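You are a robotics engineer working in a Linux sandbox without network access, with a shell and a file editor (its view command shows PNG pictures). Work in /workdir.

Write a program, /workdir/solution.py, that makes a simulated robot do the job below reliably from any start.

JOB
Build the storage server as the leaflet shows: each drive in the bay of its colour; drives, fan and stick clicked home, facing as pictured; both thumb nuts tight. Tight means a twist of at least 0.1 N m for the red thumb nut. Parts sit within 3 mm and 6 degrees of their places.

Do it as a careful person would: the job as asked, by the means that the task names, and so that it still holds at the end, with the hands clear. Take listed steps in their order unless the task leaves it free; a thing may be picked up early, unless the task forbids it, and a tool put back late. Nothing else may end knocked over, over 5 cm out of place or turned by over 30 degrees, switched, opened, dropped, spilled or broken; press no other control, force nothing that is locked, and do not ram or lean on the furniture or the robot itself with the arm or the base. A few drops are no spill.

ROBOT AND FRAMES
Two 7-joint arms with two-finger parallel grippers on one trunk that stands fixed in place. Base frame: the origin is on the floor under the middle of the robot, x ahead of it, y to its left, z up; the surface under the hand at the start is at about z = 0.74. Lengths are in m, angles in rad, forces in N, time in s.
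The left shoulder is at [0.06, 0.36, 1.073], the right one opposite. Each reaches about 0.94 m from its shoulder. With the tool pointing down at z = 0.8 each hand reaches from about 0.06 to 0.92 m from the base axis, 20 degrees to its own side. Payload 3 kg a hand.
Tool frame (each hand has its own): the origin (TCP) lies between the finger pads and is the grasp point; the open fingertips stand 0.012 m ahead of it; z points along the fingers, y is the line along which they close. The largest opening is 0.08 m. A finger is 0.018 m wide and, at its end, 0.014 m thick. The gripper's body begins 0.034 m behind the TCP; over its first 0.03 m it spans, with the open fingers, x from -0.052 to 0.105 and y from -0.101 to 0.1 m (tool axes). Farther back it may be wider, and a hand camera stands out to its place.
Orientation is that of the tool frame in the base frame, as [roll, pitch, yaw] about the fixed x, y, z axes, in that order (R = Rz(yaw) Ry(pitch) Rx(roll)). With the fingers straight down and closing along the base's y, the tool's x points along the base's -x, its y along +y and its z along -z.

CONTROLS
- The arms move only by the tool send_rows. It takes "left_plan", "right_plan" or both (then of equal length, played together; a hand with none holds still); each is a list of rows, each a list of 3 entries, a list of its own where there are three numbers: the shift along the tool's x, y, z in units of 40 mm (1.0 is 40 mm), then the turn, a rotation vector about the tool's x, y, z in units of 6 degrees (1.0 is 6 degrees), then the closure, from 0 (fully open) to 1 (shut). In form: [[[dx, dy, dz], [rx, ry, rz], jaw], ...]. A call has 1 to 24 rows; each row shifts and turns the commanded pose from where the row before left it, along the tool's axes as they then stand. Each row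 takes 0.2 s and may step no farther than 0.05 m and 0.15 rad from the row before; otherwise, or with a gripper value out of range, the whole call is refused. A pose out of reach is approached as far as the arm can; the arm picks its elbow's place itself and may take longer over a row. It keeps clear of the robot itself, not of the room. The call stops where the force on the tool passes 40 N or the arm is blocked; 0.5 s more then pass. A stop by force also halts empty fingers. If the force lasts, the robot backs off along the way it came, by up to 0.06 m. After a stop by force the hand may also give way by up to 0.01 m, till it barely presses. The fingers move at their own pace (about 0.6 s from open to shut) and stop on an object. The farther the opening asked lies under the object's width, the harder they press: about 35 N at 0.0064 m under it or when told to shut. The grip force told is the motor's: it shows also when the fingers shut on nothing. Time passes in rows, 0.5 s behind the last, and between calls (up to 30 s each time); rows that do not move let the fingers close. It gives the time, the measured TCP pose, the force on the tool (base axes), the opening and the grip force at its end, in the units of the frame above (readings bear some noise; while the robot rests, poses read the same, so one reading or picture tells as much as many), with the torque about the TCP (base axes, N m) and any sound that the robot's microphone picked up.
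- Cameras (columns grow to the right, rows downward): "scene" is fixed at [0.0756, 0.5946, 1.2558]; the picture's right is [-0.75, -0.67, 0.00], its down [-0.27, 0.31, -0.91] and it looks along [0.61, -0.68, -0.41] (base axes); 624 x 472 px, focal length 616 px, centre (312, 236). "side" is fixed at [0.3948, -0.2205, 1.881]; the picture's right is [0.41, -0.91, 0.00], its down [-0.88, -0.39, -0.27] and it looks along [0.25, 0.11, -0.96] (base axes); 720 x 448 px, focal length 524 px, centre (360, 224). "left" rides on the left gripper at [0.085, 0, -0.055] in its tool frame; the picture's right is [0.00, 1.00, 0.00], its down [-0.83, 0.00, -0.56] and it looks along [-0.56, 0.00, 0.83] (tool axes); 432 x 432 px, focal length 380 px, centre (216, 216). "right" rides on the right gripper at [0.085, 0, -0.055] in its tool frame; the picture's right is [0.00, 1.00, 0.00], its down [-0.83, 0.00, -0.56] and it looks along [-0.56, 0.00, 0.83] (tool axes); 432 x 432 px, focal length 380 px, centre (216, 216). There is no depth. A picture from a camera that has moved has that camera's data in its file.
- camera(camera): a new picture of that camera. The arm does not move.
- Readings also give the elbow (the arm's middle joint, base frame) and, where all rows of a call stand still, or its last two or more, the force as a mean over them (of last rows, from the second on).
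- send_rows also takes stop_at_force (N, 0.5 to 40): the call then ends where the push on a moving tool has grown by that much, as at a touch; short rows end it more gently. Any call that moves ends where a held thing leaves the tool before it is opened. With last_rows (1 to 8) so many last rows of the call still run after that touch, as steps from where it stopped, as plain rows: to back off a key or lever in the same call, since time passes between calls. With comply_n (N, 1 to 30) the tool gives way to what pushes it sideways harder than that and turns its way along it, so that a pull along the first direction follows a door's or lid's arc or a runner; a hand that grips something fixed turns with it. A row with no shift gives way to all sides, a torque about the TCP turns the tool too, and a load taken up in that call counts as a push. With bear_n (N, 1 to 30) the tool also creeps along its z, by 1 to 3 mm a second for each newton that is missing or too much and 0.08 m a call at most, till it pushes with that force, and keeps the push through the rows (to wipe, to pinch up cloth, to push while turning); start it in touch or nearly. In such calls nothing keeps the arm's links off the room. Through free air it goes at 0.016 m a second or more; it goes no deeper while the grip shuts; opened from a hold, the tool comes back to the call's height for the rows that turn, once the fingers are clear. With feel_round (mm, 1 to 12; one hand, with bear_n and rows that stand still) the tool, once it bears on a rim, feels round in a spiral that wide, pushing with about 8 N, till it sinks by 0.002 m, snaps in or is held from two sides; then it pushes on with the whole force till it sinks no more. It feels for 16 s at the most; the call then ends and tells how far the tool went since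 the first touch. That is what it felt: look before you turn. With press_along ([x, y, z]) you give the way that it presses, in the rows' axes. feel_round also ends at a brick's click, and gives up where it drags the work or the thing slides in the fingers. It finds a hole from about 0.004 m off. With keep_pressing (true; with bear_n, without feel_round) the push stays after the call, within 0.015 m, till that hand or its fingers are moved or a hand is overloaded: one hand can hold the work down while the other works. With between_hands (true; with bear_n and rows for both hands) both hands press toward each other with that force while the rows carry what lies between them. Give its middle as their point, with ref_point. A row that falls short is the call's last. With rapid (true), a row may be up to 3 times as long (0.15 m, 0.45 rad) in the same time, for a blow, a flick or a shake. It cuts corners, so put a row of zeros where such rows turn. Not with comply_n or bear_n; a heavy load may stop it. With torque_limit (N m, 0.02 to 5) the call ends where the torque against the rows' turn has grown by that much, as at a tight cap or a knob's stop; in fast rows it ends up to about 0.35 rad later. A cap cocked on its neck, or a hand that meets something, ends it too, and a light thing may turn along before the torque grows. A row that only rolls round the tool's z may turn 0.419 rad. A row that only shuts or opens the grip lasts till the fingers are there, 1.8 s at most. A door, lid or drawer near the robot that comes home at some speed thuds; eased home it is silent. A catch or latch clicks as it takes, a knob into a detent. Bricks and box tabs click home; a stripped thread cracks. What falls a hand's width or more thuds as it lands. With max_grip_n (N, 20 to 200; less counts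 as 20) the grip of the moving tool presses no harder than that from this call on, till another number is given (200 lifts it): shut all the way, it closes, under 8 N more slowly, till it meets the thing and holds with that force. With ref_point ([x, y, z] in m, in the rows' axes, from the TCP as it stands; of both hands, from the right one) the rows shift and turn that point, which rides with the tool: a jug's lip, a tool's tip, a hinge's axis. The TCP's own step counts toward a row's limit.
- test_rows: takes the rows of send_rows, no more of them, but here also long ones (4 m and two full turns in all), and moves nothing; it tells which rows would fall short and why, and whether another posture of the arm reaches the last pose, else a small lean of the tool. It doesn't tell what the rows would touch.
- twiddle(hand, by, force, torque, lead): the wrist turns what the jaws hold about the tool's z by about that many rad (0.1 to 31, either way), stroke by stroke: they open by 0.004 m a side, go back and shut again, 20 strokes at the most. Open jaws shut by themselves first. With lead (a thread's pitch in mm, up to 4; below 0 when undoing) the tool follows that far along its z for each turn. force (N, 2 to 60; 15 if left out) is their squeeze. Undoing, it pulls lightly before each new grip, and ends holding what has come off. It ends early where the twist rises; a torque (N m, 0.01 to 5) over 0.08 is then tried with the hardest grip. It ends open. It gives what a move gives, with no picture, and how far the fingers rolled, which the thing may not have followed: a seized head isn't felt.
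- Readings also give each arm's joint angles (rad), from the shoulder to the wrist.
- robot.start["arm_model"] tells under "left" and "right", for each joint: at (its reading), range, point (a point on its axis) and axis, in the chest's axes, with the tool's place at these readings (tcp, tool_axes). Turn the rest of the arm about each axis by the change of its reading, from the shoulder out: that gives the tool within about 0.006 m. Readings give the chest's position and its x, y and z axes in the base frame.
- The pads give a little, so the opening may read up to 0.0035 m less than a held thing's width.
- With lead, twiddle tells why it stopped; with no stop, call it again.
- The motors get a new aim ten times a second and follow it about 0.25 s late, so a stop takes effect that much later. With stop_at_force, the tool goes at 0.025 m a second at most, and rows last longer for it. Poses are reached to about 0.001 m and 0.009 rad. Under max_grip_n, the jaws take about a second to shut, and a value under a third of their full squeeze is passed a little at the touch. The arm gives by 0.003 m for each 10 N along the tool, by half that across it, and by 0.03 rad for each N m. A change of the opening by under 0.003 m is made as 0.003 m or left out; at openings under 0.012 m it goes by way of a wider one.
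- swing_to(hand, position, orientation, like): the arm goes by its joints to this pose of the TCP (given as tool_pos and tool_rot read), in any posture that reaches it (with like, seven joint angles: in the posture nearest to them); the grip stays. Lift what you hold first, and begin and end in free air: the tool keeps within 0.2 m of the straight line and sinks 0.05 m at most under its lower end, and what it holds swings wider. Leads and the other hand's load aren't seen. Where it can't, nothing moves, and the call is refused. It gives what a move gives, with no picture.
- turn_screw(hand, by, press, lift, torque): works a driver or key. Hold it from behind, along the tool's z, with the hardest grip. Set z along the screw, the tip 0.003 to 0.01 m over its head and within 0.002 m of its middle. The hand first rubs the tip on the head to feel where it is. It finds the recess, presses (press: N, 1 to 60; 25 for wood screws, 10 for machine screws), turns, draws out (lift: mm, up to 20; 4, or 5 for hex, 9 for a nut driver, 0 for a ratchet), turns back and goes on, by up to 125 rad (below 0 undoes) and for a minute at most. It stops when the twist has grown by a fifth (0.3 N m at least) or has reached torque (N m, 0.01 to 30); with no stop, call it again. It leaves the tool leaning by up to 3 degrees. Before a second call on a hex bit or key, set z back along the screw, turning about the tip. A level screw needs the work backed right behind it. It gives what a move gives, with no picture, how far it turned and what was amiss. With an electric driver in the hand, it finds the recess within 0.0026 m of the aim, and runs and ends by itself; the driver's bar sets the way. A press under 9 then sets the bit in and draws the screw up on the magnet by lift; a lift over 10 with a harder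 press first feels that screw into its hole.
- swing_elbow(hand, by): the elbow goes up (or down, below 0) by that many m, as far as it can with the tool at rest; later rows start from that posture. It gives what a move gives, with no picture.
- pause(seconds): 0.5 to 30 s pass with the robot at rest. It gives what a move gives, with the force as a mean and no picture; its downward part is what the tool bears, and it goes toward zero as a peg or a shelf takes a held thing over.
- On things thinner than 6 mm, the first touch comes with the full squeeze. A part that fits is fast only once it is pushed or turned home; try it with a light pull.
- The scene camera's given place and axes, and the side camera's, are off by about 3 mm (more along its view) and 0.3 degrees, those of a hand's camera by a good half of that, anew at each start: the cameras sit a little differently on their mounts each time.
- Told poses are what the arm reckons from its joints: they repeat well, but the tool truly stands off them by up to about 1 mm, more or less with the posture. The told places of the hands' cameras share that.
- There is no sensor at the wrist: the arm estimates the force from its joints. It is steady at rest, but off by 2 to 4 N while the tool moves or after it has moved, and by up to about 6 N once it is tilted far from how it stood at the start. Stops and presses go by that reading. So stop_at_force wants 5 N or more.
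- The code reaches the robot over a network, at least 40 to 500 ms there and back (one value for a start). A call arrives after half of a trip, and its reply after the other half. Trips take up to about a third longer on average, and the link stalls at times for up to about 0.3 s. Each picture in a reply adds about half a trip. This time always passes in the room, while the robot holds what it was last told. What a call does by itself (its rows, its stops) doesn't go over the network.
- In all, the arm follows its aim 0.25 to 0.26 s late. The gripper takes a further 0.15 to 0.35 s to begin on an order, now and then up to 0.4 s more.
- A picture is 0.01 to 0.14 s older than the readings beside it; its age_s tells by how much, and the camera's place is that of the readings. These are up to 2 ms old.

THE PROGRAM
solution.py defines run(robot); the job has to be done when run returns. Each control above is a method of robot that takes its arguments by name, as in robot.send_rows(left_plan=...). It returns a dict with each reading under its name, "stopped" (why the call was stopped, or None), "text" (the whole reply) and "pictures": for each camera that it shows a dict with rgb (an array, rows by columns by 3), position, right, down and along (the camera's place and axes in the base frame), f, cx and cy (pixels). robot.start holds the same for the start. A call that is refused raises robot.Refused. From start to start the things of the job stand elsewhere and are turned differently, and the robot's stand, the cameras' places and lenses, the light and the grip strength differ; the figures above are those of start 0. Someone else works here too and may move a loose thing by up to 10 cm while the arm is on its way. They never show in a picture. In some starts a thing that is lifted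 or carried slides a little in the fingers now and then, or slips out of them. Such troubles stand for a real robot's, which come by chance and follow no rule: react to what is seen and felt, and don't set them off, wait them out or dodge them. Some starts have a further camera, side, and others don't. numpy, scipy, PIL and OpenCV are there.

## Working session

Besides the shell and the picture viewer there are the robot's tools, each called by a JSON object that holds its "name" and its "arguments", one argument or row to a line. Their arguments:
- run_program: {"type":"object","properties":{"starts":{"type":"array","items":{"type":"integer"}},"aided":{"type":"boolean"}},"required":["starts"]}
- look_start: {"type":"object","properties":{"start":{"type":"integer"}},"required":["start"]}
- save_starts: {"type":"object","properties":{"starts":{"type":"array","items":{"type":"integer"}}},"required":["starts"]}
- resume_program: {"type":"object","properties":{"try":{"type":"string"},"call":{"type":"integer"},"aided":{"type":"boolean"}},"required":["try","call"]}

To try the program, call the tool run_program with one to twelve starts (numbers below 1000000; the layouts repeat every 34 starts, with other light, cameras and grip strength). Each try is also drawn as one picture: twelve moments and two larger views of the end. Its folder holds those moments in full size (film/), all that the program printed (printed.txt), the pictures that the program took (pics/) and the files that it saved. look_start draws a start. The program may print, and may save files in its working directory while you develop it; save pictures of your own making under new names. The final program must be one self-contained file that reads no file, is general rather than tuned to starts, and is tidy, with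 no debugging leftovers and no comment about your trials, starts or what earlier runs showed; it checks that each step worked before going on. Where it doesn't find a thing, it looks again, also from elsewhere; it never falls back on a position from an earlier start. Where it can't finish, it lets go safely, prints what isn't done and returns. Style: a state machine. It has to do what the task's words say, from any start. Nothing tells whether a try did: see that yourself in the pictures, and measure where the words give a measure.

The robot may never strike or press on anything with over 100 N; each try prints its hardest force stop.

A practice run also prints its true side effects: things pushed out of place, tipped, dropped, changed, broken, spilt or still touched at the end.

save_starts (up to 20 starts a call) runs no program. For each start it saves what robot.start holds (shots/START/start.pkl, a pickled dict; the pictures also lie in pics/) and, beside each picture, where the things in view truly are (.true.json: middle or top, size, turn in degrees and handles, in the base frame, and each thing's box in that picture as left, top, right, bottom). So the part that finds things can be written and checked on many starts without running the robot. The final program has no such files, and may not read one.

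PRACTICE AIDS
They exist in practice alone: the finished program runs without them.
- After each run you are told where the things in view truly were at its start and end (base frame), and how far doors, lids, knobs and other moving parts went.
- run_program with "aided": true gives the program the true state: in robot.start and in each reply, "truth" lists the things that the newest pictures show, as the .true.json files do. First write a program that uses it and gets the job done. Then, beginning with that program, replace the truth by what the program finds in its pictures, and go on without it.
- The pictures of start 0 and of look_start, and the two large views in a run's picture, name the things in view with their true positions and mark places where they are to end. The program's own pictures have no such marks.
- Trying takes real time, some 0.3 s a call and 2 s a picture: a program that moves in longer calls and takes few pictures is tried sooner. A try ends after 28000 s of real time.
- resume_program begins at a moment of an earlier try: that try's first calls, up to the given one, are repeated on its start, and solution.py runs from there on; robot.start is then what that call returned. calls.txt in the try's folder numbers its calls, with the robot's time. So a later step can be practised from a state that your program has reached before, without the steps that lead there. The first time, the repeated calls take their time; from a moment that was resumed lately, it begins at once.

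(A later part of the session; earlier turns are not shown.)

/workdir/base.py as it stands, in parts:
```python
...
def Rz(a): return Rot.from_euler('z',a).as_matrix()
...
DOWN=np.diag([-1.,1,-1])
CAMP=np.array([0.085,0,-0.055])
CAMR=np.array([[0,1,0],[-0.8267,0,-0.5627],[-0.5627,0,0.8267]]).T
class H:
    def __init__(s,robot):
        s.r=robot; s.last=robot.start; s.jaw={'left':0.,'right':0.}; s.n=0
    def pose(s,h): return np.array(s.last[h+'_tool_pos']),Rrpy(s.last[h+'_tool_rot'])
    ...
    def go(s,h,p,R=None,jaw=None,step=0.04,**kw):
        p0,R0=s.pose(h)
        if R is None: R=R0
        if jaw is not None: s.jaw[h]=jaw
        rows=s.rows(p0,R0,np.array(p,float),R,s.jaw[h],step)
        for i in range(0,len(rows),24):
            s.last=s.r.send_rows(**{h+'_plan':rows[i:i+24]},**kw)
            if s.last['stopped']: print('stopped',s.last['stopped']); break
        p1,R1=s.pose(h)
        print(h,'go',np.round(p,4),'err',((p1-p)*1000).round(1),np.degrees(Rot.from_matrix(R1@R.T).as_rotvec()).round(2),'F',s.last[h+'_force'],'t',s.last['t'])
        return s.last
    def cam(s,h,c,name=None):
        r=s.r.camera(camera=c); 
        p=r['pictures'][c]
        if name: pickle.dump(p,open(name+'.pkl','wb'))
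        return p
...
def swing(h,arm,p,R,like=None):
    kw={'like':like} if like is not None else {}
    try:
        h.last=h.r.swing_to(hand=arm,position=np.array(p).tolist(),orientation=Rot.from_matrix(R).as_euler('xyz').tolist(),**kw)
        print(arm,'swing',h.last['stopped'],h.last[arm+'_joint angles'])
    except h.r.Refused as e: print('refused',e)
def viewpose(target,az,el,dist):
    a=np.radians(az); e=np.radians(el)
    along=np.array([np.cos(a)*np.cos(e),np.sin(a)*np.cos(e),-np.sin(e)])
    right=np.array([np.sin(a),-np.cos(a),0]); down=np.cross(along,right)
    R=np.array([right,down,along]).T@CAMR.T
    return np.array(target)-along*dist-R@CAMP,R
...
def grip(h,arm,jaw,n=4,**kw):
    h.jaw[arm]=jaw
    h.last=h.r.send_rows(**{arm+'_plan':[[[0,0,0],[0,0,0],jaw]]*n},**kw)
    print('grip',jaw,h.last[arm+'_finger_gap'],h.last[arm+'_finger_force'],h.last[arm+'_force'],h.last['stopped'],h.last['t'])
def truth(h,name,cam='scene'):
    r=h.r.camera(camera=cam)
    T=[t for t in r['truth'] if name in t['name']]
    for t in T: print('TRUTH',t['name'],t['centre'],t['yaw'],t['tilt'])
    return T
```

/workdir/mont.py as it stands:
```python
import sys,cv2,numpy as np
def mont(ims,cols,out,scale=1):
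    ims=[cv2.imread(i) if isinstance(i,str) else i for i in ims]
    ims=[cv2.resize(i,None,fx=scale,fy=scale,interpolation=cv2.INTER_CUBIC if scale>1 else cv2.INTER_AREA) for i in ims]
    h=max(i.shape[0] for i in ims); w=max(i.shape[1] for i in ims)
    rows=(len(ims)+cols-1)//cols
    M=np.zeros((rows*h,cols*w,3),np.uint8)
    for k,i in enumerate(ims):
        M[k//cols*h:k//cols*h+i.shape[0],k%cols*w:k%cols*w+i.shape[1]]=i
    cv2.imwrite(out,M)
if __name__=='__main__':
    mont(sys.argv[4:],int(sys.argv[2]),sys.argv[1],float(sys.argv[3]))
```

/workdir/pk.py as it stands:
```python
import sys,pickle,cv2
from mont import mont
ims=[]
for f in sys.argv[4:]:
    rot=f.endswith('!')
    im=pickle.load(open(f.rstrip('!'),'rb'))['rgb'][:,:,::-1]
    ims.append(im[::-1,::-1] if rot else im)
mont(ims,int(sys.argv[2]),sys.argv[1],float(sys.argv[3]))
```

{"name": "run_program", "arguments": {
  "starts": [7],
  "aided": true
}}

```text
start 7: the program ran to its end; ended at 25 s after 19 calls; force stops 0; side effects: wnas fan is still touched; picture: runs/008_start7/film.png
truly, at the start (base frame, m): server chassis middle [0.729, -0.085, 0.812], turned 110.0 degrees; dust filter middle [0.725, 0.195, 0.792], turned -90.0 degrees; clear side panel middle [0.586, -0.37, 0.795], turned -90.0 degrees; clear side panel middle [0.634, -0.37, 0.795], turned -90.0 degrees; server lid middle [0.825, -0.466, 0.754], turned -27.0 degrees; red taped drive middle [0.61, 0.161, 0.794], turned -90.0 degrees; yellow taped drive middle [0.61, 0.255, 0.794], turned -90.0 degrees; green taped drive middle [0.61, 0.114, 0.794], turned -90.0 degrees; blue taped drive middle [0.61, 0.208, 0.794], turned -90.0 degrees; server fan middle [0.841, 0.346, 0.752], turned 177.0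 degrees; red thumb nut middle [0.556, 0.047, 0.747], turned -138.0 degrees; red thumb nut middle [0.582, -0.015, 0.747], turned 72.0 degrees; purple boot stick middle [0.71, 0.255, 0.765], turned -90.0 degrees
truly, at the end (base frame, m): server chassis middle [0.729, -0.085, 0.812], turned 110.0 degrees; dust filter middle [0.725, 0.195, 0.792], turned -90.0 degrees; clear side panel middle [0.586, -0.37, 0.795], turned -90.0 degrees; clear side panel middle [0.634, -0.37, 0.795], turned -90.0 degrees; server lid middle [0.825, -0.466, 0.754], turned -27.0 degrees; red taped drive middle [0.61, 0.161, 0.794], turned -90.0 degrees; yellow taped drive middle [0.61, 0.255, 0.794], turned -90.0 degrees; green taped drive middle [0.61, 0.114, 0.794], turned -90.0 degrees; blue taped drive middle [0.61, 0.208, 0.794], turned -90.0 degrees; server fan middle [0.822, 0.329, 0.794], turned 90.0 degrees; red thumb nut middle [0.556, 0.047, 0.747], turned -138.0 degrees; red thumb nut middle [0.582, -0.015, 0.747], turned 72.0 degrees; purple boot stick middle [0.71, 0.255, 0.765], turned -90.0 degrees; leaflet middle [1.007, -0.056, 0.873], turned -90.0 degrees
as far along as the tool got
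left go [0.841 0.346 0.757] err [ 1.   0.1 19.5] [-0.03 -0.11  0.27] F [0.1, 1.9, 0.3] t 9.1
t: 9.1
left_tool_pos: [0.842, 0.3461, 0.7765]
left_tool_rot: [3.142, 0.002, 3.094]
left_force: [0.1, 1.9, 0.3]
left_moment: [-0.25, 0.01, 0.12]
left_finger_gap: 0.0799
left_finger_force: 0.0
left_joint angles: [0.01, 1.185, 0.012, 0.941, -0.012, 1.014, -0.026]
left_elbow: [0.3839, 0.355, 1.116]
right_tool_pos: [0.5725, -0.1543, 1.036]
right_tool_rot: [-3.141, 0.0, 3.142]
right_force: [0.9, -0.1, -0.2]
right_moment: [0.14, 0.1, 0.09]
right_finger_gap: 0.0799
right_finger_force: 0.0
right_joint angles: [0.298, 0.049, 0.084, 2.101, -0.005, 0.99, 0.384]
right_elbow: [0.1511, -0.3251, 1.385]
left joints allow a turn about the tool's z of: [3.84, -2.269]
chest position: [0.0, -0.0002, 1.0731]
chest axes: [[1.0, 0.0, -0.0001], [0.0, 1.0, 0.0], [0.0001, 0.0, 1.0]]
stopped in row 6 (left hand): the force on the tool changed by as much as was asked; the commanded pose now lies on the row's line, as far along as the tool got
left go [0.841 0.346 0.757] err [-1.4  0.2 -0.3] [ 0.03 -0.12 -0.3 ] F [1.2, 2.0, 0.4] t 11.7
0.0799
TRUTH server fan [0.842, 0.346, 0.752] 158.0 90
left go [0.841 0.346 0.802] err [ 1.1 -0.1  0.4] [ 0.34  0.27 -0.3 ] F [0.3, 1.5, -0.1] t 13.9
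TRUTH server fan [0.844, 0.346, 0.796] -62.0 90
left go [0.8198 0.3269 0.802 ] err [ 0.1 -0.   0. ] [-0.31 -0.13  0.72] F [1.8, 1.1, -1.3] t 16.6
left go [0.8198 0.3269 0.756 ] err [ 0.7 -0.5  2.7] [-0.23 -0.05 -0.6 ] F [0.4, 0.7, 3.7] t 19.4
grip 1 0.0799 18.7 [-0.1, 2.3, 4.7] None 22.4
left go [0.8198 0.3269 0.802 ] err [ 0.1 -0.  -2.4] [-0.18  0.07 -0.03] F [1.9, 2.8, -1.1] t 24.6
t: 24.6
left_tool_pos: [0.8199, 0.3269, 0.7996]
left_tool_rot: [-3.14, -0.003, -2.409]
left_force: [1.9, 2.8, -1.1]
left_moment: [-0.3, 0.16, 0.04]
left_finger_gap: 0.0799
left_finger_force: 19.0
left_joint angles: [0.115, 1.033, -0.11, 1.168, 0.12, 0.948, 0.721]
left_elbow: [0.372, 0.3329, 1.164]
right_tool_pos: [0.5724, -0.1542, 1.036]
right_tool_rot: [-3.141, 0.0, 3.142]
right_force: [0.2, 0.0, -0.2]
right_moment: [0.19, 0.03, 0.32]
right_finger_gap: 0.0799
right_finger_force: 0.1
right_joint angles: [0.298, 0.049, 0.084, 2.101, -0.005, 0.991, 0.384]
right_elbow: [0.1511, -0.3251, 1.385]
left joints allow a turn about the tool's z of: [4.712, -1.571]
chest position: [0.0, -0.0002, 1.0731]
chest axes: [[1.0, 0.0, -0.0001], [0.0, 1.0, 0.0], [0.0001, 0.0, 1.0]]
TRUTH server fan [0.822, 0.329, 0.794] 89.0 90
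```

```bash
cd /workdir; R=$(ls -d runs/*|tail -1); grep -v "^right\|^chest\|_elbow\|angles" $R/printed.txt | cut -c1-200; python3 pk.py tmp/a.png 3 1.4 $R/f{0,1,2,3,4,5}.pkl
```

```text
{'name': 'server chassis', 'centre': [0.729, -0.085, 0.812], 'size': [0.258, 0.158, 0.144], 'yaw': 110.0, 'tilt': 0, 'foot_top_z': [0.74, 0.884]}
left go [0.841 0.346 0.902] err [-0.3 -0.4  0.7] [-0.03  0.12  0.27] F [1.9, 1.3, -0.2] t 3.0
left go [0.841 0.346 0.784] err [ 0.3  0.9 -0.5] [-0.04 -0.11 -0.3 ] F [1.8, 1.7, -0.7] t 5.0
left go [0.841 0.346 0.784] err [ 0.  -0.7 -0.3] [-0.03 -0.11  0.27] F [2.9, 1.6, -0.1] t 6.8
stopped stopped in row 6 (left hand): the force on the tool changed by as much as was asked; the commanded pose now lies on the row's line, as far along as the tool got
left go [0.841 0.346 0.757] err [ 1.   0.1 19.5] [-0.03 -0.11  0.27] F [0.1, 1.9, 0.3] t 9.1
t: 9.1
left_tool_pos: [0.842, 0.3461, 0.7765]
left_tool_rot: [3.142, 0.002, 3.094]
left_force: [0.1, 1.9, 0.3]
left_moment: [-0.25, 0.01, 0.12]
left_finger_gap: 0.0799
left_finger_force: 0.0
left joints allow a turn about the tool's z of: [3.84, -2.269]
stopped in row 6 (left hand): the force on the tool changed by as much as was asked; the commanded pose now lies on the row's line, as far along as the tool got
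left go [0.841 0.346 0.757] err [-1.4  0.2 -0.3] [ 0.03 -0.12 -0.3 ] F [1.2, 2.0, 0.4] t 11.7
0.0799
TRUTH server fan [0.842, 0.346, 0.752] 158.0 90
left go [0.841 0.346 0.802] err [ 1.1 -0.1  0.4] [ 0.34  0.27 -0.3 ] F [0.3, 1.5, -0.1] t 13.9
TRUTH server fan [0.844, 0.346, 0.796] -62.0 90
left go [0.8198 0.3269 0.802 ] err [ 0.1 -0.   0. ] [-0.31 -0.13  0.72] F [1.8, 1.1, -1.3] t 16.6
left go [0.8198 0.3269 0.756 ] err [ 0.7 -0.5  2.7] [-0.23 -0.05 -0.6 ] F [0.4, 0.7, 3.7] t 19.4
grip 1 0.0799 18.7 [-0.1, 2.3, 4.7] None 22.4
left go [0.8198 0.3269 0.802 ] err [ 0.1 -0.  -2.4] [-0.18  0.07 -0.03] F [1.9, 2.8, -1.1] t 24.6
t: 24.6
left_tool_pos: [0.8199, 0.3269, 0.7996]
left_tool_rot: [-3.14, -0.003, -2.409]
left_force: [1.9, 2.8, -1.1]
left_moment: [-0.3, 0.16, 0.04]
left_finger_gap: 0.0799
left_finger_force: 19.0
left joints allow a turn about the tool's z of: [4.712, -1.571]
TRUTH server fan [0.822, 0.329, 0.794] 89.0 90
```

View /workdir/tmp/a.png

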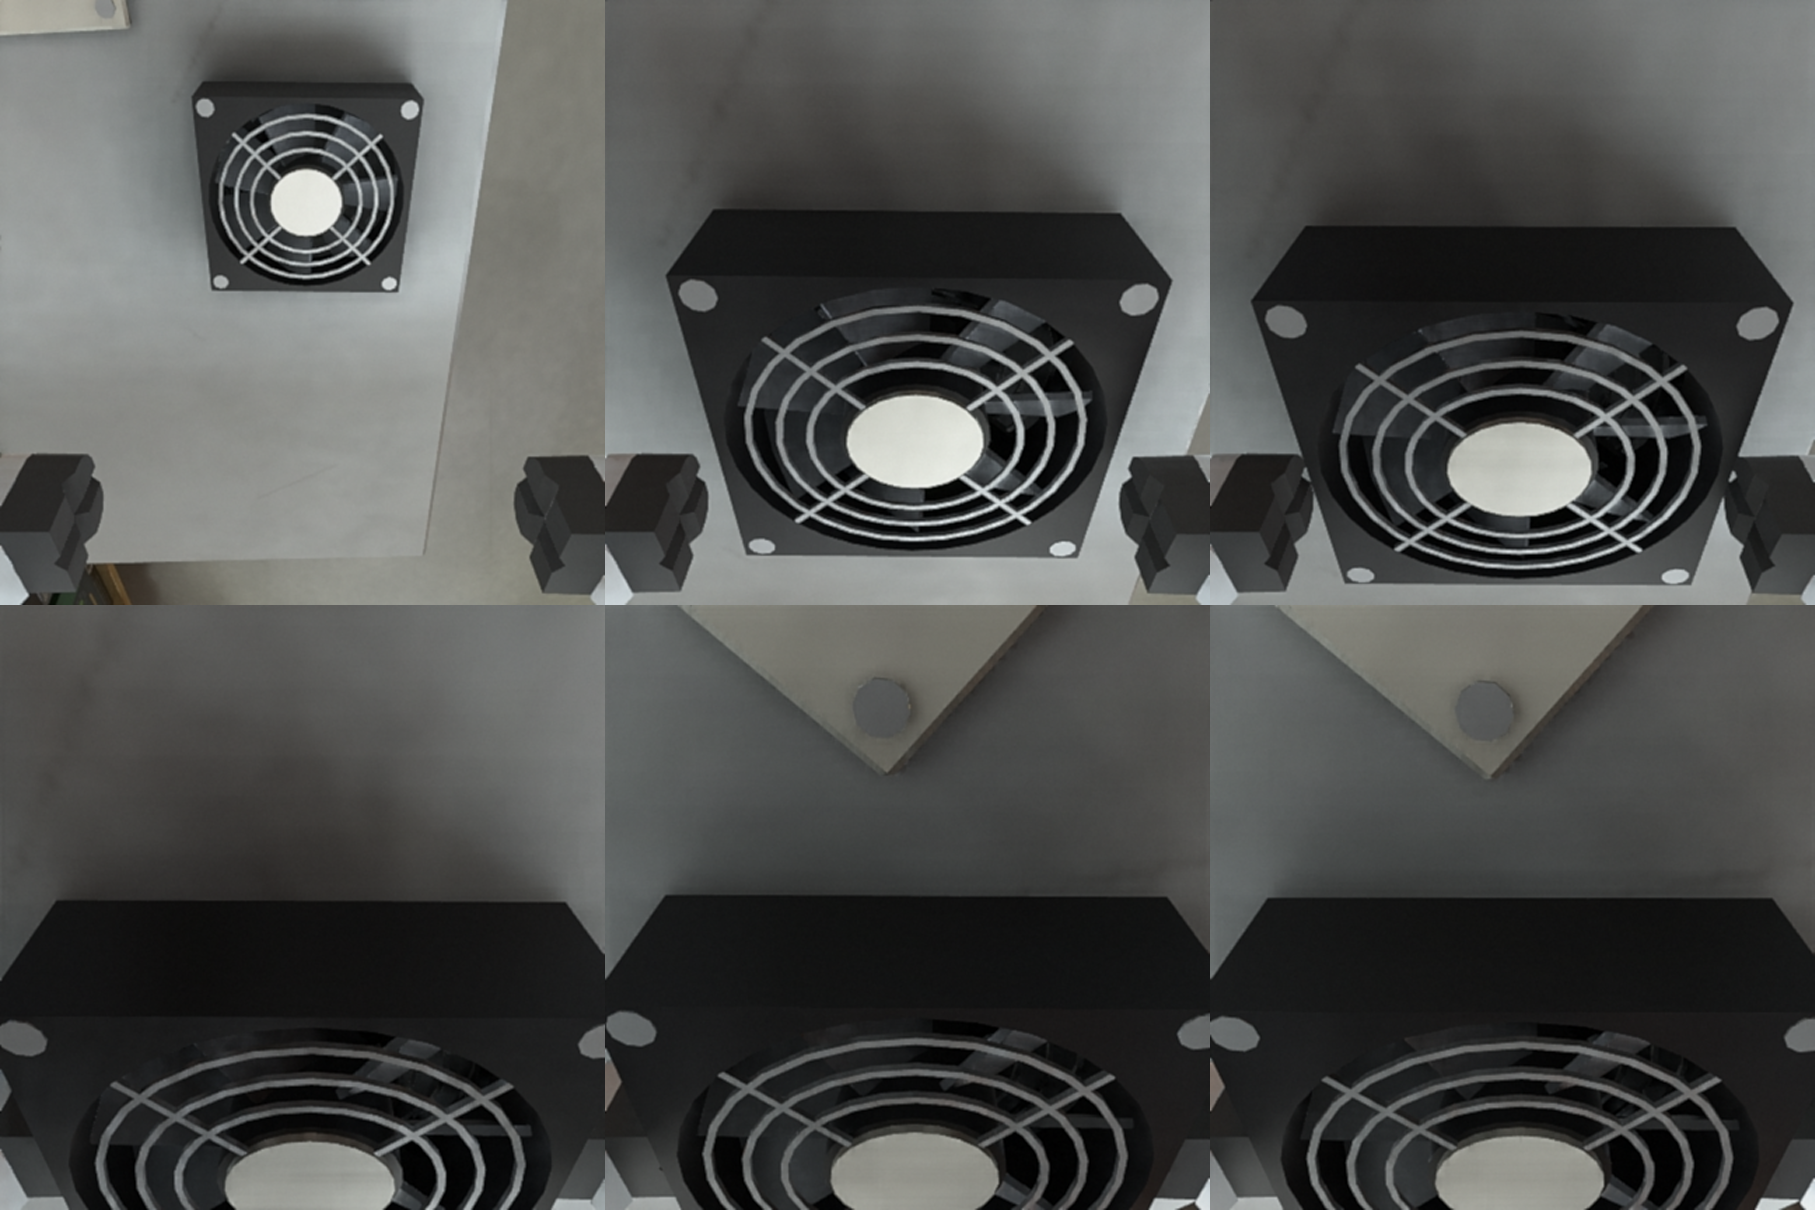

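```bash
cd /workdir; cat > meas.py <<'E'
import pickle,cv2,numpy as np
from base import *
def load(f): return pickle.load(open(f,'rb'))
def proj(p,X):
    d=np.asarray(X)-p['position']; z=d@p['along']
    return np.stack([p['cx']+p['f']*(d@p['right'])/z,p['cy']+p['f']*(d@p['down'])/z],-1)
def rect(p,O,U,V,ur,vr,res=0.00025,gamma=0.6,grid=0.01):
    u=np.arange(ur[0],ur[1],res); v=np.arange(vr[1],vr[0],-res)
    X=np.asarray(O)+u[None,:,None]*np.asarray(U,float)+v[:,None,None]*np.asarray(V,float)
    px=(proj(p,X)-0.5).astype(np.float32)
    im=cv2.remap(np.ascontiguousarray(p['rgb'][:,:,::-1]),px[...,0],px[...,1],cv2.INTER_CUBIC)
    im=(255*(im/255.)**gamma).astype(np.uint8)
    if grid:
        for g in np.arange(np.ceil(ur[0]/grid),ur[1]/grid):
            x=int(round((g*grid-ur[0])/res))
            for y in range(0,im.shape[0],8): im[y:y+1,min(x,im.shape[1]-1)]=(255,255,0)
            cv2.putText(im,f'{g*grid*1000:.0f}',(x+1,10),0,0.35,(0,255,255),1)
        for g in np.arange(np.ceil(vr[0]/grid),vr[1]/grid):
            y=int(round((vr[1]-g*grid)/res))
            im[min(y,im.shape[0]-1),::8]=(255,255,0)
            cv2.putText(im,f'{g*grid*1000:.0f}',(1,y-1),0,0.35,(0,255,255),1)
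    return im
def ray(p,uv):
    d=p['along']+p['right']*(uv[0]-p['cx'])/p['f']+p['down']*(uv[1]-p['cy'])/p['f']
    return d/np.linalg.norm(d)
def tri(obs):
    A=np.zeros((3,3));b=np.zeros(3)
    for p,uv in obs:
        d=ray(p,uv); M=np.eye(3)-np.outer(d,d); A+=M;b+=M@p['position']
    X=np.linalg.solve(A,b)
    return X,[round(float(np.linalg.norm(proj(p,X)-uv)),1) for p,uv in obs]
E
cat > t1.py <<'E'
from meas import *
R='runs/006_start6/'
P={n:load(R+n+'.pkl') for n in 'c_top c_top1 c_top2 c_top3 c_ob c_ob2 c_r post usb nut r_top r_ob2 fan p_top p_ob2 l_ob'.split()}
off={'c_top':(0,0),'c_top1':(864,0),'c_top2':(0,864),'c_top3':(864,864),'c_ob':(0,0),'c_ob2':(864,0),'c_r':(0,864),'post':(864,864),'r_top':(0,0),'r_ob2':(864,0),'fan':(0,864),'usb':(864,864),'p_top':(0,0),'p_ob2':(864,0),'l_ob':(0,864),'nut':(864,864)}
def T(name,O=(0.684,0.045,0.74),**o):
    X,e=tri([(P[k],(np.array(v)-off[k])/2) for k,v in o.items()])
    d=X-O
    print(name,(np.array([-d[1],d[0],d[2]])*1000).round(1),e)
T('yellow FR',c_top=(417,498),c_top1=(1547,528),c_top2=(411,1415),c_top3=(1005,1391),c_ob=(414,461))
T('yellow BL',c_top=(358,293),c_top1=(1461,230),c_top2=(310,1065),c_top3=(920,1092),c_ob=(359,290))
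T('red FL',c_top=(275,498),c_top1=(1339,528),c_top2=(166,1415),c_ob=(267,461))
T('blue BR',c_top=(585,293),c_top2=(699,1064),c_top3=(1252,1094),c_ob=(568,288))
T('groove FL',c_top=(173,543),c_top1=(1180,589),c_top2=(11,1482),c_ob=(155,528))
T('groove BR',c_top=(685,254),c_top2=(854,1007),c_top3=(1412,1044),c_ob=(656,277))
T('BOOT B',c_top=(540,586),c_top2=(608,1547),c_top3=(1215,1511),c_ob=(547,591))
T('postL top',c_top1=(989,344),c_ob=(24,234),c_ob2=(992,564))
T('postR top',c_top3=(1603,1208),c_ob=(822,231),c_ob2=(1469,97))
T('postR sh',c_top3=(1570,1216),c_ob=(803,252),c_ob2=(1463,123))
T('postR top r',post=(1303,1269),nut=(934,1076),c_r=(632,1533))
T('postR sh r',post=(1303,1299),nut=(969,1099),c_r=(628,1543))
T('fanslot BR',c_top=(686,291),c_top2=(853,1066),c_top3=(1410,1095),c_ob=(660,304))
T('fanslot FR',c_top=(687,504),c_top2=(853,1420),c_top3=(1409,1401),c_ob=(689,490))
T('filt FL',c_top=(201,505),c_top1=(1227,539),c_top2=(55,1424),c_ob=(191,492))
T('usb FL',c_top=(611,605),c_top3=(1312,1541),c_ob=(626,597))
E
python3 t1.py
```

```text
yellow FR [ -4.6 -24.1  62.3] [0.0, 0.4, 0.2, 0.5, 0.2]
yellow BL [-27.   53.3  62.1] [0.4, 0.8, 0.3, 0.5, 0.7]
red FL [-58.5 -24.   62.9] [0.4, 0.2, 0.1, 0.3]
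blue BR [59.  53.4 62.3] [0.1, 0.3, 0.4, 0.1]
groove FL [-102.7  -43.3   44.9] [0.2, 0.3, 0.4, 0.0]
groove BR [103.1  72.5  44.3] [0.4, 0.7, 0.6, 0.3]
BOOT B [ 46.6 -64.4  28. ] [0.1, 0.6, 0.3, 0.4]
postL top [-116.8   14.   143.8] [1.4, 1.1, 0.6]
postR top [118.1  15.8 142. ] [1.5, 0.5, 1.0]
postR sh [116.6  15.4 131.8] [0.9, 0.8, 0.7]
postR top r [119.3  12.1 149.5] [2.0, 4.7, 0.7]
postR sh r [120.6  11.3 140.8] [4.9, 5.3, 1.8]
fanslot BR [102.8  57.8  44.7] [0.8, 0.7, 1.0, 0.4]
fanslot FR [103.4 -28.5  42.7] [0.8, 1.0, 0.4, 1.2]
filt FL [-90.3 -28.8  46.8] [1.3, 2.3, 1.3, 1.1]
usb FL [ 74.9 -69.9  37.7] [0.7, 2.0, 1.3]
```

```bash
cd /workdir; python3 - <<'E'
s=open('base.py').read()
s=s.replace("s.jaw={'left':0.,'right':0.}; s.n=0","s.jaw={'left':0.,'right':0.}; s.cmd={h:s.pose(h) for h in s.jaw}")
s=s.replace("        p0,R0=s.pose(h)\n","        p0,R0=s.cmd[h]\n")
s=s.replace("        p1,R1=s.pose(h)\n","        p1,R1=s.pose(h)\n        s.cmd[h]=(p1,R1) if s.last['stopped'] or np.linalg.norm(p1-p)>0.006 else (np.array(p,float),R)\n")
s=s.replace("        print(arm,'swing'","        h.cmd[arm]=(np.array(p,float),R)\n        print(arm,'swing'")
s+='''
def extra(h):
    print('   |',[l for l in h.last['text'].split('\\n') if not l.startswith(('left','right','chest','t:'))])
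'''
open('base.py','w').write(s)
E
cat > ex4.py <<'E'
def run(robot):
    h=H(robot)
    c=np.array([0.7475,-0.031,0.795]); R=Rz(np.radians(-90))@DOWN
    h.go('left',[0.5,0.45,1.1])
    h.go('right',c+[-0.1,-0.1,0.2],R)
    h.go('right',c+[0,0,0.15],R)
    for d in ([0.001,0,0],[0.001,0,0],[0,0,0],[0,0.001,0],[0,0.002,0],[0,0,0]):
        h.go('right',c+[0,0,0.15]+d,R)
    h.go('right',c+[0,0,0.025],R)
    h.cam('right','right','g0')
    h.go('right',c,R,step=0.004,stop_at_force=10)
    h.cam('right','right','g1')
    grip(h,'right',1,4); extra(h)
    r=robot.pause(seconds=1); print(r['right_force'],r['right_moment'])
    h.go('right',c+[0,0,0.035],R,step=0.005); extra(h)
    r=robot.pause(seconds=1); print(r['right_force'],r['right_moment'])
    truth(h,'chassis')
    R=Rz(np.radians(-150))@DOWN
    h.go('right',c+[-0.08,0,0.035],R,step=0.01); extra(h)
    truth(h,'chassis')
    h.go('right',c+[-0.08,0,0.0],R,step=0.004,stop_at_force=15); extra(h)
    grip(h,'right',0,4)
    h.go('right',c+[-0.08,0,0.15],R)
    truth(h,'chassis')
E
cat base.py ex4.py > solution.py
```

```text
(no output)
```

{"name": "run_program", "arguments": {
  "starts": [11],
  "aided": true
}}

```text
start 11: the program ran to its end; ended at 34 s after 24 calls; force stops 1, the hardest at 40 N; side effects: none; picture: runs/009_start11/film.png
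truly, at the start (base frame, m): server chassis middle [0.733, -0.015, 0.812], turned -90.0 degrees; dust filter middle [0.725, 0.245, 0.792], turned -90.0 degrees; clear side panel middle [0.586, -0.32, 0.795], turned -90.0 degrees; clear side panel middle [0.634, -0.32, 0.795], turned -90.0 degrees; server lid middle [0.842, -0.426, 0.754], turned -179.0 degrees; red taped drive middle [0.61, 0.211, 0.794], turned -90.0 degrees; yellow taped drive middle [0.61, 0.305, 0.794], turned -90.0 degrees; green taped drive middle [0.61, 0.164, 0.794], turned -90.0 degrees; blue taped drive middle [0.61, 0.258, 0.794], turned -90.0 degrees; server fan middle [0.803, 0.354, 0.755], turned 42.0 degrees; red thumb nut middle [0.575, 0.111, 0.747], turned 55.0 degrees; red thumb nut middle [0.569, -0.114, 0.747], turned -176.0 degrees; purple boot stick middle [0.71, 0.305, 0.765], turned -90.0 degrees; leaflet middle [0.959, 0.02, 0.873], turned -91.0 degrees
truly, at the end (base frame, m): server chassis middle [0.693, -0.023, 0.812], turned -123.0 degrees; dust filter middle [0.725, 0.245, 0.792], turned -90.0 degrees; clear side panel middle [0.586, -0.32, 0.795], turned -90.0 degrees; clear side panel middle [0.634, -0.32, 0.795], turned -90.0 degrees; server lid middle [0.842, -0.426, 0.754], turned -179.0 degrees; red taped drive middle [0.61, 0.211, 0.794], turned -90.0 degrees; yellow taped drive middle [0.61, 0.305, 0.794], turned -90.0 degrees; green taped drive middle [0.61, 0.164, 0.794], turned -90.0 degrees; blue taped drive middle [0.61, 0.258, 0.794], turned -90.0 degrees; server fan middle [0.803, 0.354, 0.755], turned 42.0 degrees; red thumb nut middle [0.575, 0.111, 0.747], turned 55.0 degrees; red thumb nut middle [0.569, -0.114, 0.747], turned -176.0 degrees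; purple boot stick middle [0.71, 0.305, 0.765], turned -90.0 degrees; leaflet middle [0.959, 0.02, 0.873], turned -91.0 degrees
left go [0.5  0.45 1.1 ] err [0.2 0.7 0.1] [-0.13  0.    0.  ] F [-1.3, 2.3, -1.0] t 1.9
right go [ 0.6475 -0.131   0.995 ] err [ 0.1 -0.2 -0.2] [-0.29  0.03  0.01] F [1.0, -1.2, 1.1] t 5.3
right go [ 0.7475 -0.031   0.945 ] err [-0.2 -0.1 -1.1] [-0.29  0.09  0.18] F [0.4, -0.8, 0.8] t 7.1
right go [ 0.7485 -0.031   0.945 ] err [-0.1 -0.1 -0.8] [-0.17 -0.03  0.18] F [0.3, -1.0, 0.7] t 8.1
right go [ 0.7485 -0.031   0.945 ] err [-0.2 -0.2 -0.8] [-0.17 -0.03  0.18] F [0.3, -1.1, 0.7] t 9.2
right go [ 0.7475 -0.031   0.945 ] err [-0.5 -0.3 -0.9] [-0.29 -0.03  0.18] F [0.3, -1.0, 0.9] t 10.1
right go [ 0.7475 -0.03    0.945 ] err [ 0.3 -0.1 -0.5] [-0.17 -0.03  0.18] F [0.1, -0.9, 0.3] t 11.2
right go [ 0.7475 -0.029   0.945 ] err [-0.1 -0.1 -0.5] [-0.17 -0.03  0.18] F [0.5, -1.0, 0.0] t 12.2
right go [ 0.7475 -0.031   0.945 ] err [ 0.9  0.  -0.6] [-0.17 -0.03  0.18] F [0.1, 0.3, 0.0] t 13.2
right go [ 0.7475 -0.031   0.82  ] err [ 0.4 -0.4  0.3] [-0.17 -0.09  0.18] F [-0.1, -0.7, 0.9] t 14.8
right go [ 0.7475 -0.031   0.795 ] err [ 1.  -0.5  0.8] [-0.17 -0.03  0.18] F [0.5, -0.8, 5.1] t 17.5
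grip 1 0.0769 32.4 [-10.1, -3.9, 14.6] None 19.9
   | []
[-3.5, -3.8, 3.5] [0.0, 1.0, -0.05]
right go [ 0.7475 -0.031   0.83  ] err [-0.9 -0.8 -0. ] [-0.11  0.09  0.13] F [0.3, -1.6, -18.0] t 23.9
   | ['stops so far: 1, the hardest at 40 N']
[0.1, -1.8, -17.3] [-0.15, -0.25, -0.24]
TRUTH server chassis [0.733, -0.012, 0.841] -90.0 10
right go [ 0.6675 -0.031   0.83  ] err [35.2 -2.5  0.4] [ 0.07  0.31 27.3 ] F [1.6, -0.1, -13.8] t 29.0
   | ['stops so far: 1, the hardest at 40 N']
TRUTH server chassis [0.702, -0.008, 0.838] -123.0 14
right go [ 0.6675 -0.031   0.795 ] err [34.9 -1.7 35.8] [-0.05  0.35 26.84] F [0.1, -1.2, -14.1] t 30.5
   | ['stops so far: 1, the hardest at 40 N']
grip 0 0.08 0.1 [-0.7, -1.4, 0.5] None 32.8
right go [ 0.6675 -0.031   0.945 ] err [  34.4   -0.7 -114.4] [ 1.000e-02 -1.500e-01  2.678e+01] F [-0.6, -1.5, 0.6] t 33.8
TRUTH server chassis [0.693, -0.023, 0.812] -123.0 0
```

```bash
cd /workdir; R=$(ls -d runs/*|tail -1); head -14 $R/printed.txt | cut -c1-200
```

```text
left go [0.5  0.45 1.1 ] err [0.2 0.7 0.1] [-0.13  0.    0.  ] F [-1.3, 2.3, -1.0] t 1.9
right go [ 0.6475 -0.131   0.995 ] err [ 0.1 -0.2 -0.2] [-0.29  0.03  0.01] F [1.0, -1.2, 1.1] t 5.3
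right go [ 0.7475 -0.031   0.945 ] err [-0.2 -0.1 -1.1] [-0.29  0.09  0.18] F [0.4, -0.8, 0.8] t 7.1
right go [ 0.7485 -0.031   0.945 ] err [-0.1 -0.1 -0.8] [-0.17 -0.03  0.18] F [0.3, -1.0, 0.7] t 8.1
right go [ 0.7485 -0.031   0.945 ] err [-0.2 -0.2 -0.8] [-0.17 -0.03  0.18] F [0.3, -1.1, 0.7] t 9.2
right go [ 0.7475 -0.031   0.945 ] err [-0.5 -0.3 -0.9] [-0.29 -0.03  0.18] F [0.3, -1.0, 0.9] t 10.1
right go [ 0.7475 -0.03    0.945 ] err [ 0.3 -0.1 -0.5] [-0.17 -0.03  0.18] F [0.1, -0.9, 0.3] t 11.2
right go [ 0.7475 -0.029   0.945 ] err [-0.1 -0.1 -0.5] [-0.17 -0.03  0.18] F [0.5, -1.0, 0.0] t 12.2
right go [ 0.7475 -0.031   0.945 ] err [ 0.9  0.  -0.6] [-0.17 -0.03  0.18] F [0.1, 0.3, 0.0] t 13.2
right go [ 0.7475 -0.031   0.82  ] err [ 0.4 -0.4  0.3] [-0.17 -0.09  0.18] F [-0.1, -0.7, 0.9] t 14.8
right go [ 0.7475 -0.031   0.795 ] err [ 1.  -0.5  0.8] [-0.17 -0.03  0.18] F [0.5, -0.8, 5.1] t 17.5
grip 1 0.0769 32.4 [-10.1, -3.9, 14.6] None 19.9
   | []
[-3.5, -3.8, 3.5] [0.0, 1.0, -0.05]
```

```bash
cd /workdir; cat > ex5.py <<'E'
def run(robot):
    h=H(robot)
    c=np.array([0.55,-0.02,1.05])
    h.go('left',[0.5,0.45,1.1])
    h.go('right',c,DOWN,jaw=0.5)
    p,R=viewpose(c+[0,0,0.08],-90,2,0.42)
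    # camera under the hand
    C=R@CAMR@Rz(np.pi); R2=C@CAMR.T; p2=p+R@CAMP-R2@CAMP
    swing(h,'left',p2,R2)
    def snap(n):
        pic=h.cam('left','left'); pic['tool']=h.pose('right'); pickle.dump(pic,open(n+'.pkl','wb')); print(h.last['right_joint angles'],h.last['right_finger_gap'])
    snap('h0')
    h.go('right',c,Rz(np.pi/2)@DOWN); snap('h1')
    h.go('left',p2+[0,-0.2,-0.07],R2); snap('h2')
    h.go('right',c,DOWN); snap('h3')
    h.go('left',p2+[0,0,0],R2)
    h.go('right',c,Rz(np.pi/2)@DOWN)
    h.go('right',c,Rz(np.pi)@DOWN); snap('h4')
    for j in (0,0.25,0.5,0.75,1):
        grip(h,'right',j); h.cam('right','right',f'j{int(j*100)}')
E
cat base.py ex5.py > solution.py
```

```text
(no output)
```

{"name": "run_program", "arguments": {
  "starts": [11],
  "aided": true
}}

```text
start 11: the program ran to its end; ended at 41 s after 24 calls; force stops 0; side effects: none; picture: runs/010_start11/film.png
truly, at the start (base frame, m): server chassis middle [0.733, -0.015, 0.812], turned -90.0 degrees; dust filter middle [0.725, 0.245, 0.792], turned -90.0 degrees; clear side panel middle [0.586, -0.32, 0.795], turned -90.0 degrees; clear side panel middle [0.634, -0.32, 0.795], turned -90.0 degrees; server lid middle [0.842, -0.426, 0.754], turned -179.0 degrees; red taped drive middle [0.61, 0.211, 0.794], turned -90.0 degrees; yellow taped drive middle [0.61, 0.305, 0.794], turned -90.0 degrees; green taped drive middle [0.61, 0.164, 0.794], turned -90.0 degrees; blue taped drive middle [0.61, 0.258, 0.794], turned -90.0 degrees; server fan middle [0.803, 0.354, 0.755], turned 42.0 degrees; red thumb nut middle [0.575, 0.111, 0.747], turned 55.0 degrees; red thumb nut middle [0.569, -0.114, 0.747], turned -176.0 degrees; purple boot stick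 middle [0.71, 0.305, 0.765], turned -90.0 degrees; leaflet middle [0.959, 0.02, 0.873], turned -91.0 degrees
truly, at the end (base frame, m): server chassis middle [0.733, -0.015, 0.812], turned -90.0 degrees; dust filter middle [0.725, 0.245, 0.792], turned -90.0 degrees; clear side panel middle [0.586, -0.32, 0.795], turned -90.0 degrees; clear side panel middle [0.634, -0.32, 0.795], turned -90.0 degrees; server lid middle [0.842, -0.426, 0.754], turned -179.0 degrees; red taped drive middle [0.61, 0.211, 0.794], turned -90.0 degrees; yellow taped drive middle [0.61, 0.305, 0.794], turned -90.0 degrees; green taped drive middle [0.61, 0.164, 0.794], turned -90.0 degrees; blue taped drive middle [0.61, 0.258, 0.794], turned -90.0 degrees; server fan middle [0.803, 0.354, 0.755], turned 42.0 degrees; red thumb nut middle [0.575, 0.111, 0.747], turned 55.0 degrees; red thumb nut middle [0.569, -0.114, 0.747], turned -176.0 degrees; purple boot stick middle [0.71, 0.305, 0.765], turned -90.0 degrees
left go [0.5  0.45 1.1 ] err [0.2 0.7 0.1] [-0.13  0.    0.  ] F [-1.3, 2.3, -1.0] t 1.9
right go [ 0.55 -0.02  1.05] err [-0.2  0.4 -0.7] [-0.21 -0.    0.02] F [1.7, -1.1, 1.6] t 3.9
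left swing None [1.391, -0.949, -1.234, 2.176, 0.033, 1.108, -1.358]
[0.375, 0.169, 0.244, 1.915, -0.047, 1.065, 0.637] 0.04
right go [ 0.55 -0.02  1.05] err [ 0.4 -0.3 -0.8] [-0.23  0.09  0.16] F [-0.8, -0.1, 0.6] t 11.0
[0.269, 0.176, 0.356, 1.913, -0.072, 1.068, -0.918] 0.04
left go [0.55   0.1051 1.1107] err [-0.2  0.2 -0.6] [0.19 0.12 0.02] F [-0.1, 1.6, 1.8] t 13.7
[0.271, 0.176, 0.356, 1.913, -0.072, 1.068, -0.915] 0.04
right go [ 0.55 -0.02  1.05] err [ 0.2  0.2 -0.6] [ 0.02 -0.   -0.32] F [1.5, -1.4, 1.4] t 17.6
[0.375, 0.169, 0.244, 1.915, -0.047, 1.063, 0.644] 0.04
left go [0.55   0.3051 1.1807] err [ 0.5 -1.2 -0.1] [ 0.13  0.05 -0.06] F [0.8, 2.3, 0.5] t 20.8
right go [ 0.55 -0.02  1.05] err [ 0.3  0.  -0.5] [-0.11  0.09  0.1 ] F [-2.0, -1.0, 1.3] t 24.2
right go [ 0.55 -0.02  1.05] err [ 0.2  0.4 -0.5] [-0.21 -0.23 -0.17] F [0.6, -0.5, 0.1] t 27.6
[0.155, 0.183, 0.478, 1.915, -0.101, 1.066, -2.463] 0.04
grip 0 0.08 0.1 [1.3, -0.6, 0.4] None 30.1
grip 0.25 0.06 0.1 [1.3, -0.6, 0.3] None 32.6
grip 0.5 0.04 0.0 [1.4, -0.6, 0.2] None 35.0
grip 0.75 0.02 0.0 [1.3, -0.6, 0.3] None 37.5
grip 1 0.0 25.0 [1.4, -0.6, 0.3] None 40.0
```

```bash
cd /workdir; R=$(ls -d runs/*|tail -1); cat > t2.py <<E
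from meas import *
from mont import mont
R='$R/'
ims=[]
for n,ax,ur,vr,res in (('h0',0,(-0.14,0.14),(-0.03,0.27),0.0004),('h1',1,(-0.14,0.14),(-0.03,0.27),0.0004),('h2',1,(-0.07,0.07),(-0.03,0.09),0.0002),('h3',0,(-0.07,0.07),(-0.03,0.09),0.0002)):
    p=load(R+n+'.pkl'); O,Rr=p['tool']
    ims.append(rect(p,O,Rr[:,ax],-Rr[:,2],ur,vr,res,gamma=0.8,grid=0.02 if res>0.0003 else 0.01))
mont(ims,2,'tmp/a.png')
E
python3 t2.py; python3 pk.py tmp/b.png 3 1.3 $R/{h4,j0,j25,j50,j75,j100}.pkl
```

```text
(no output)
```

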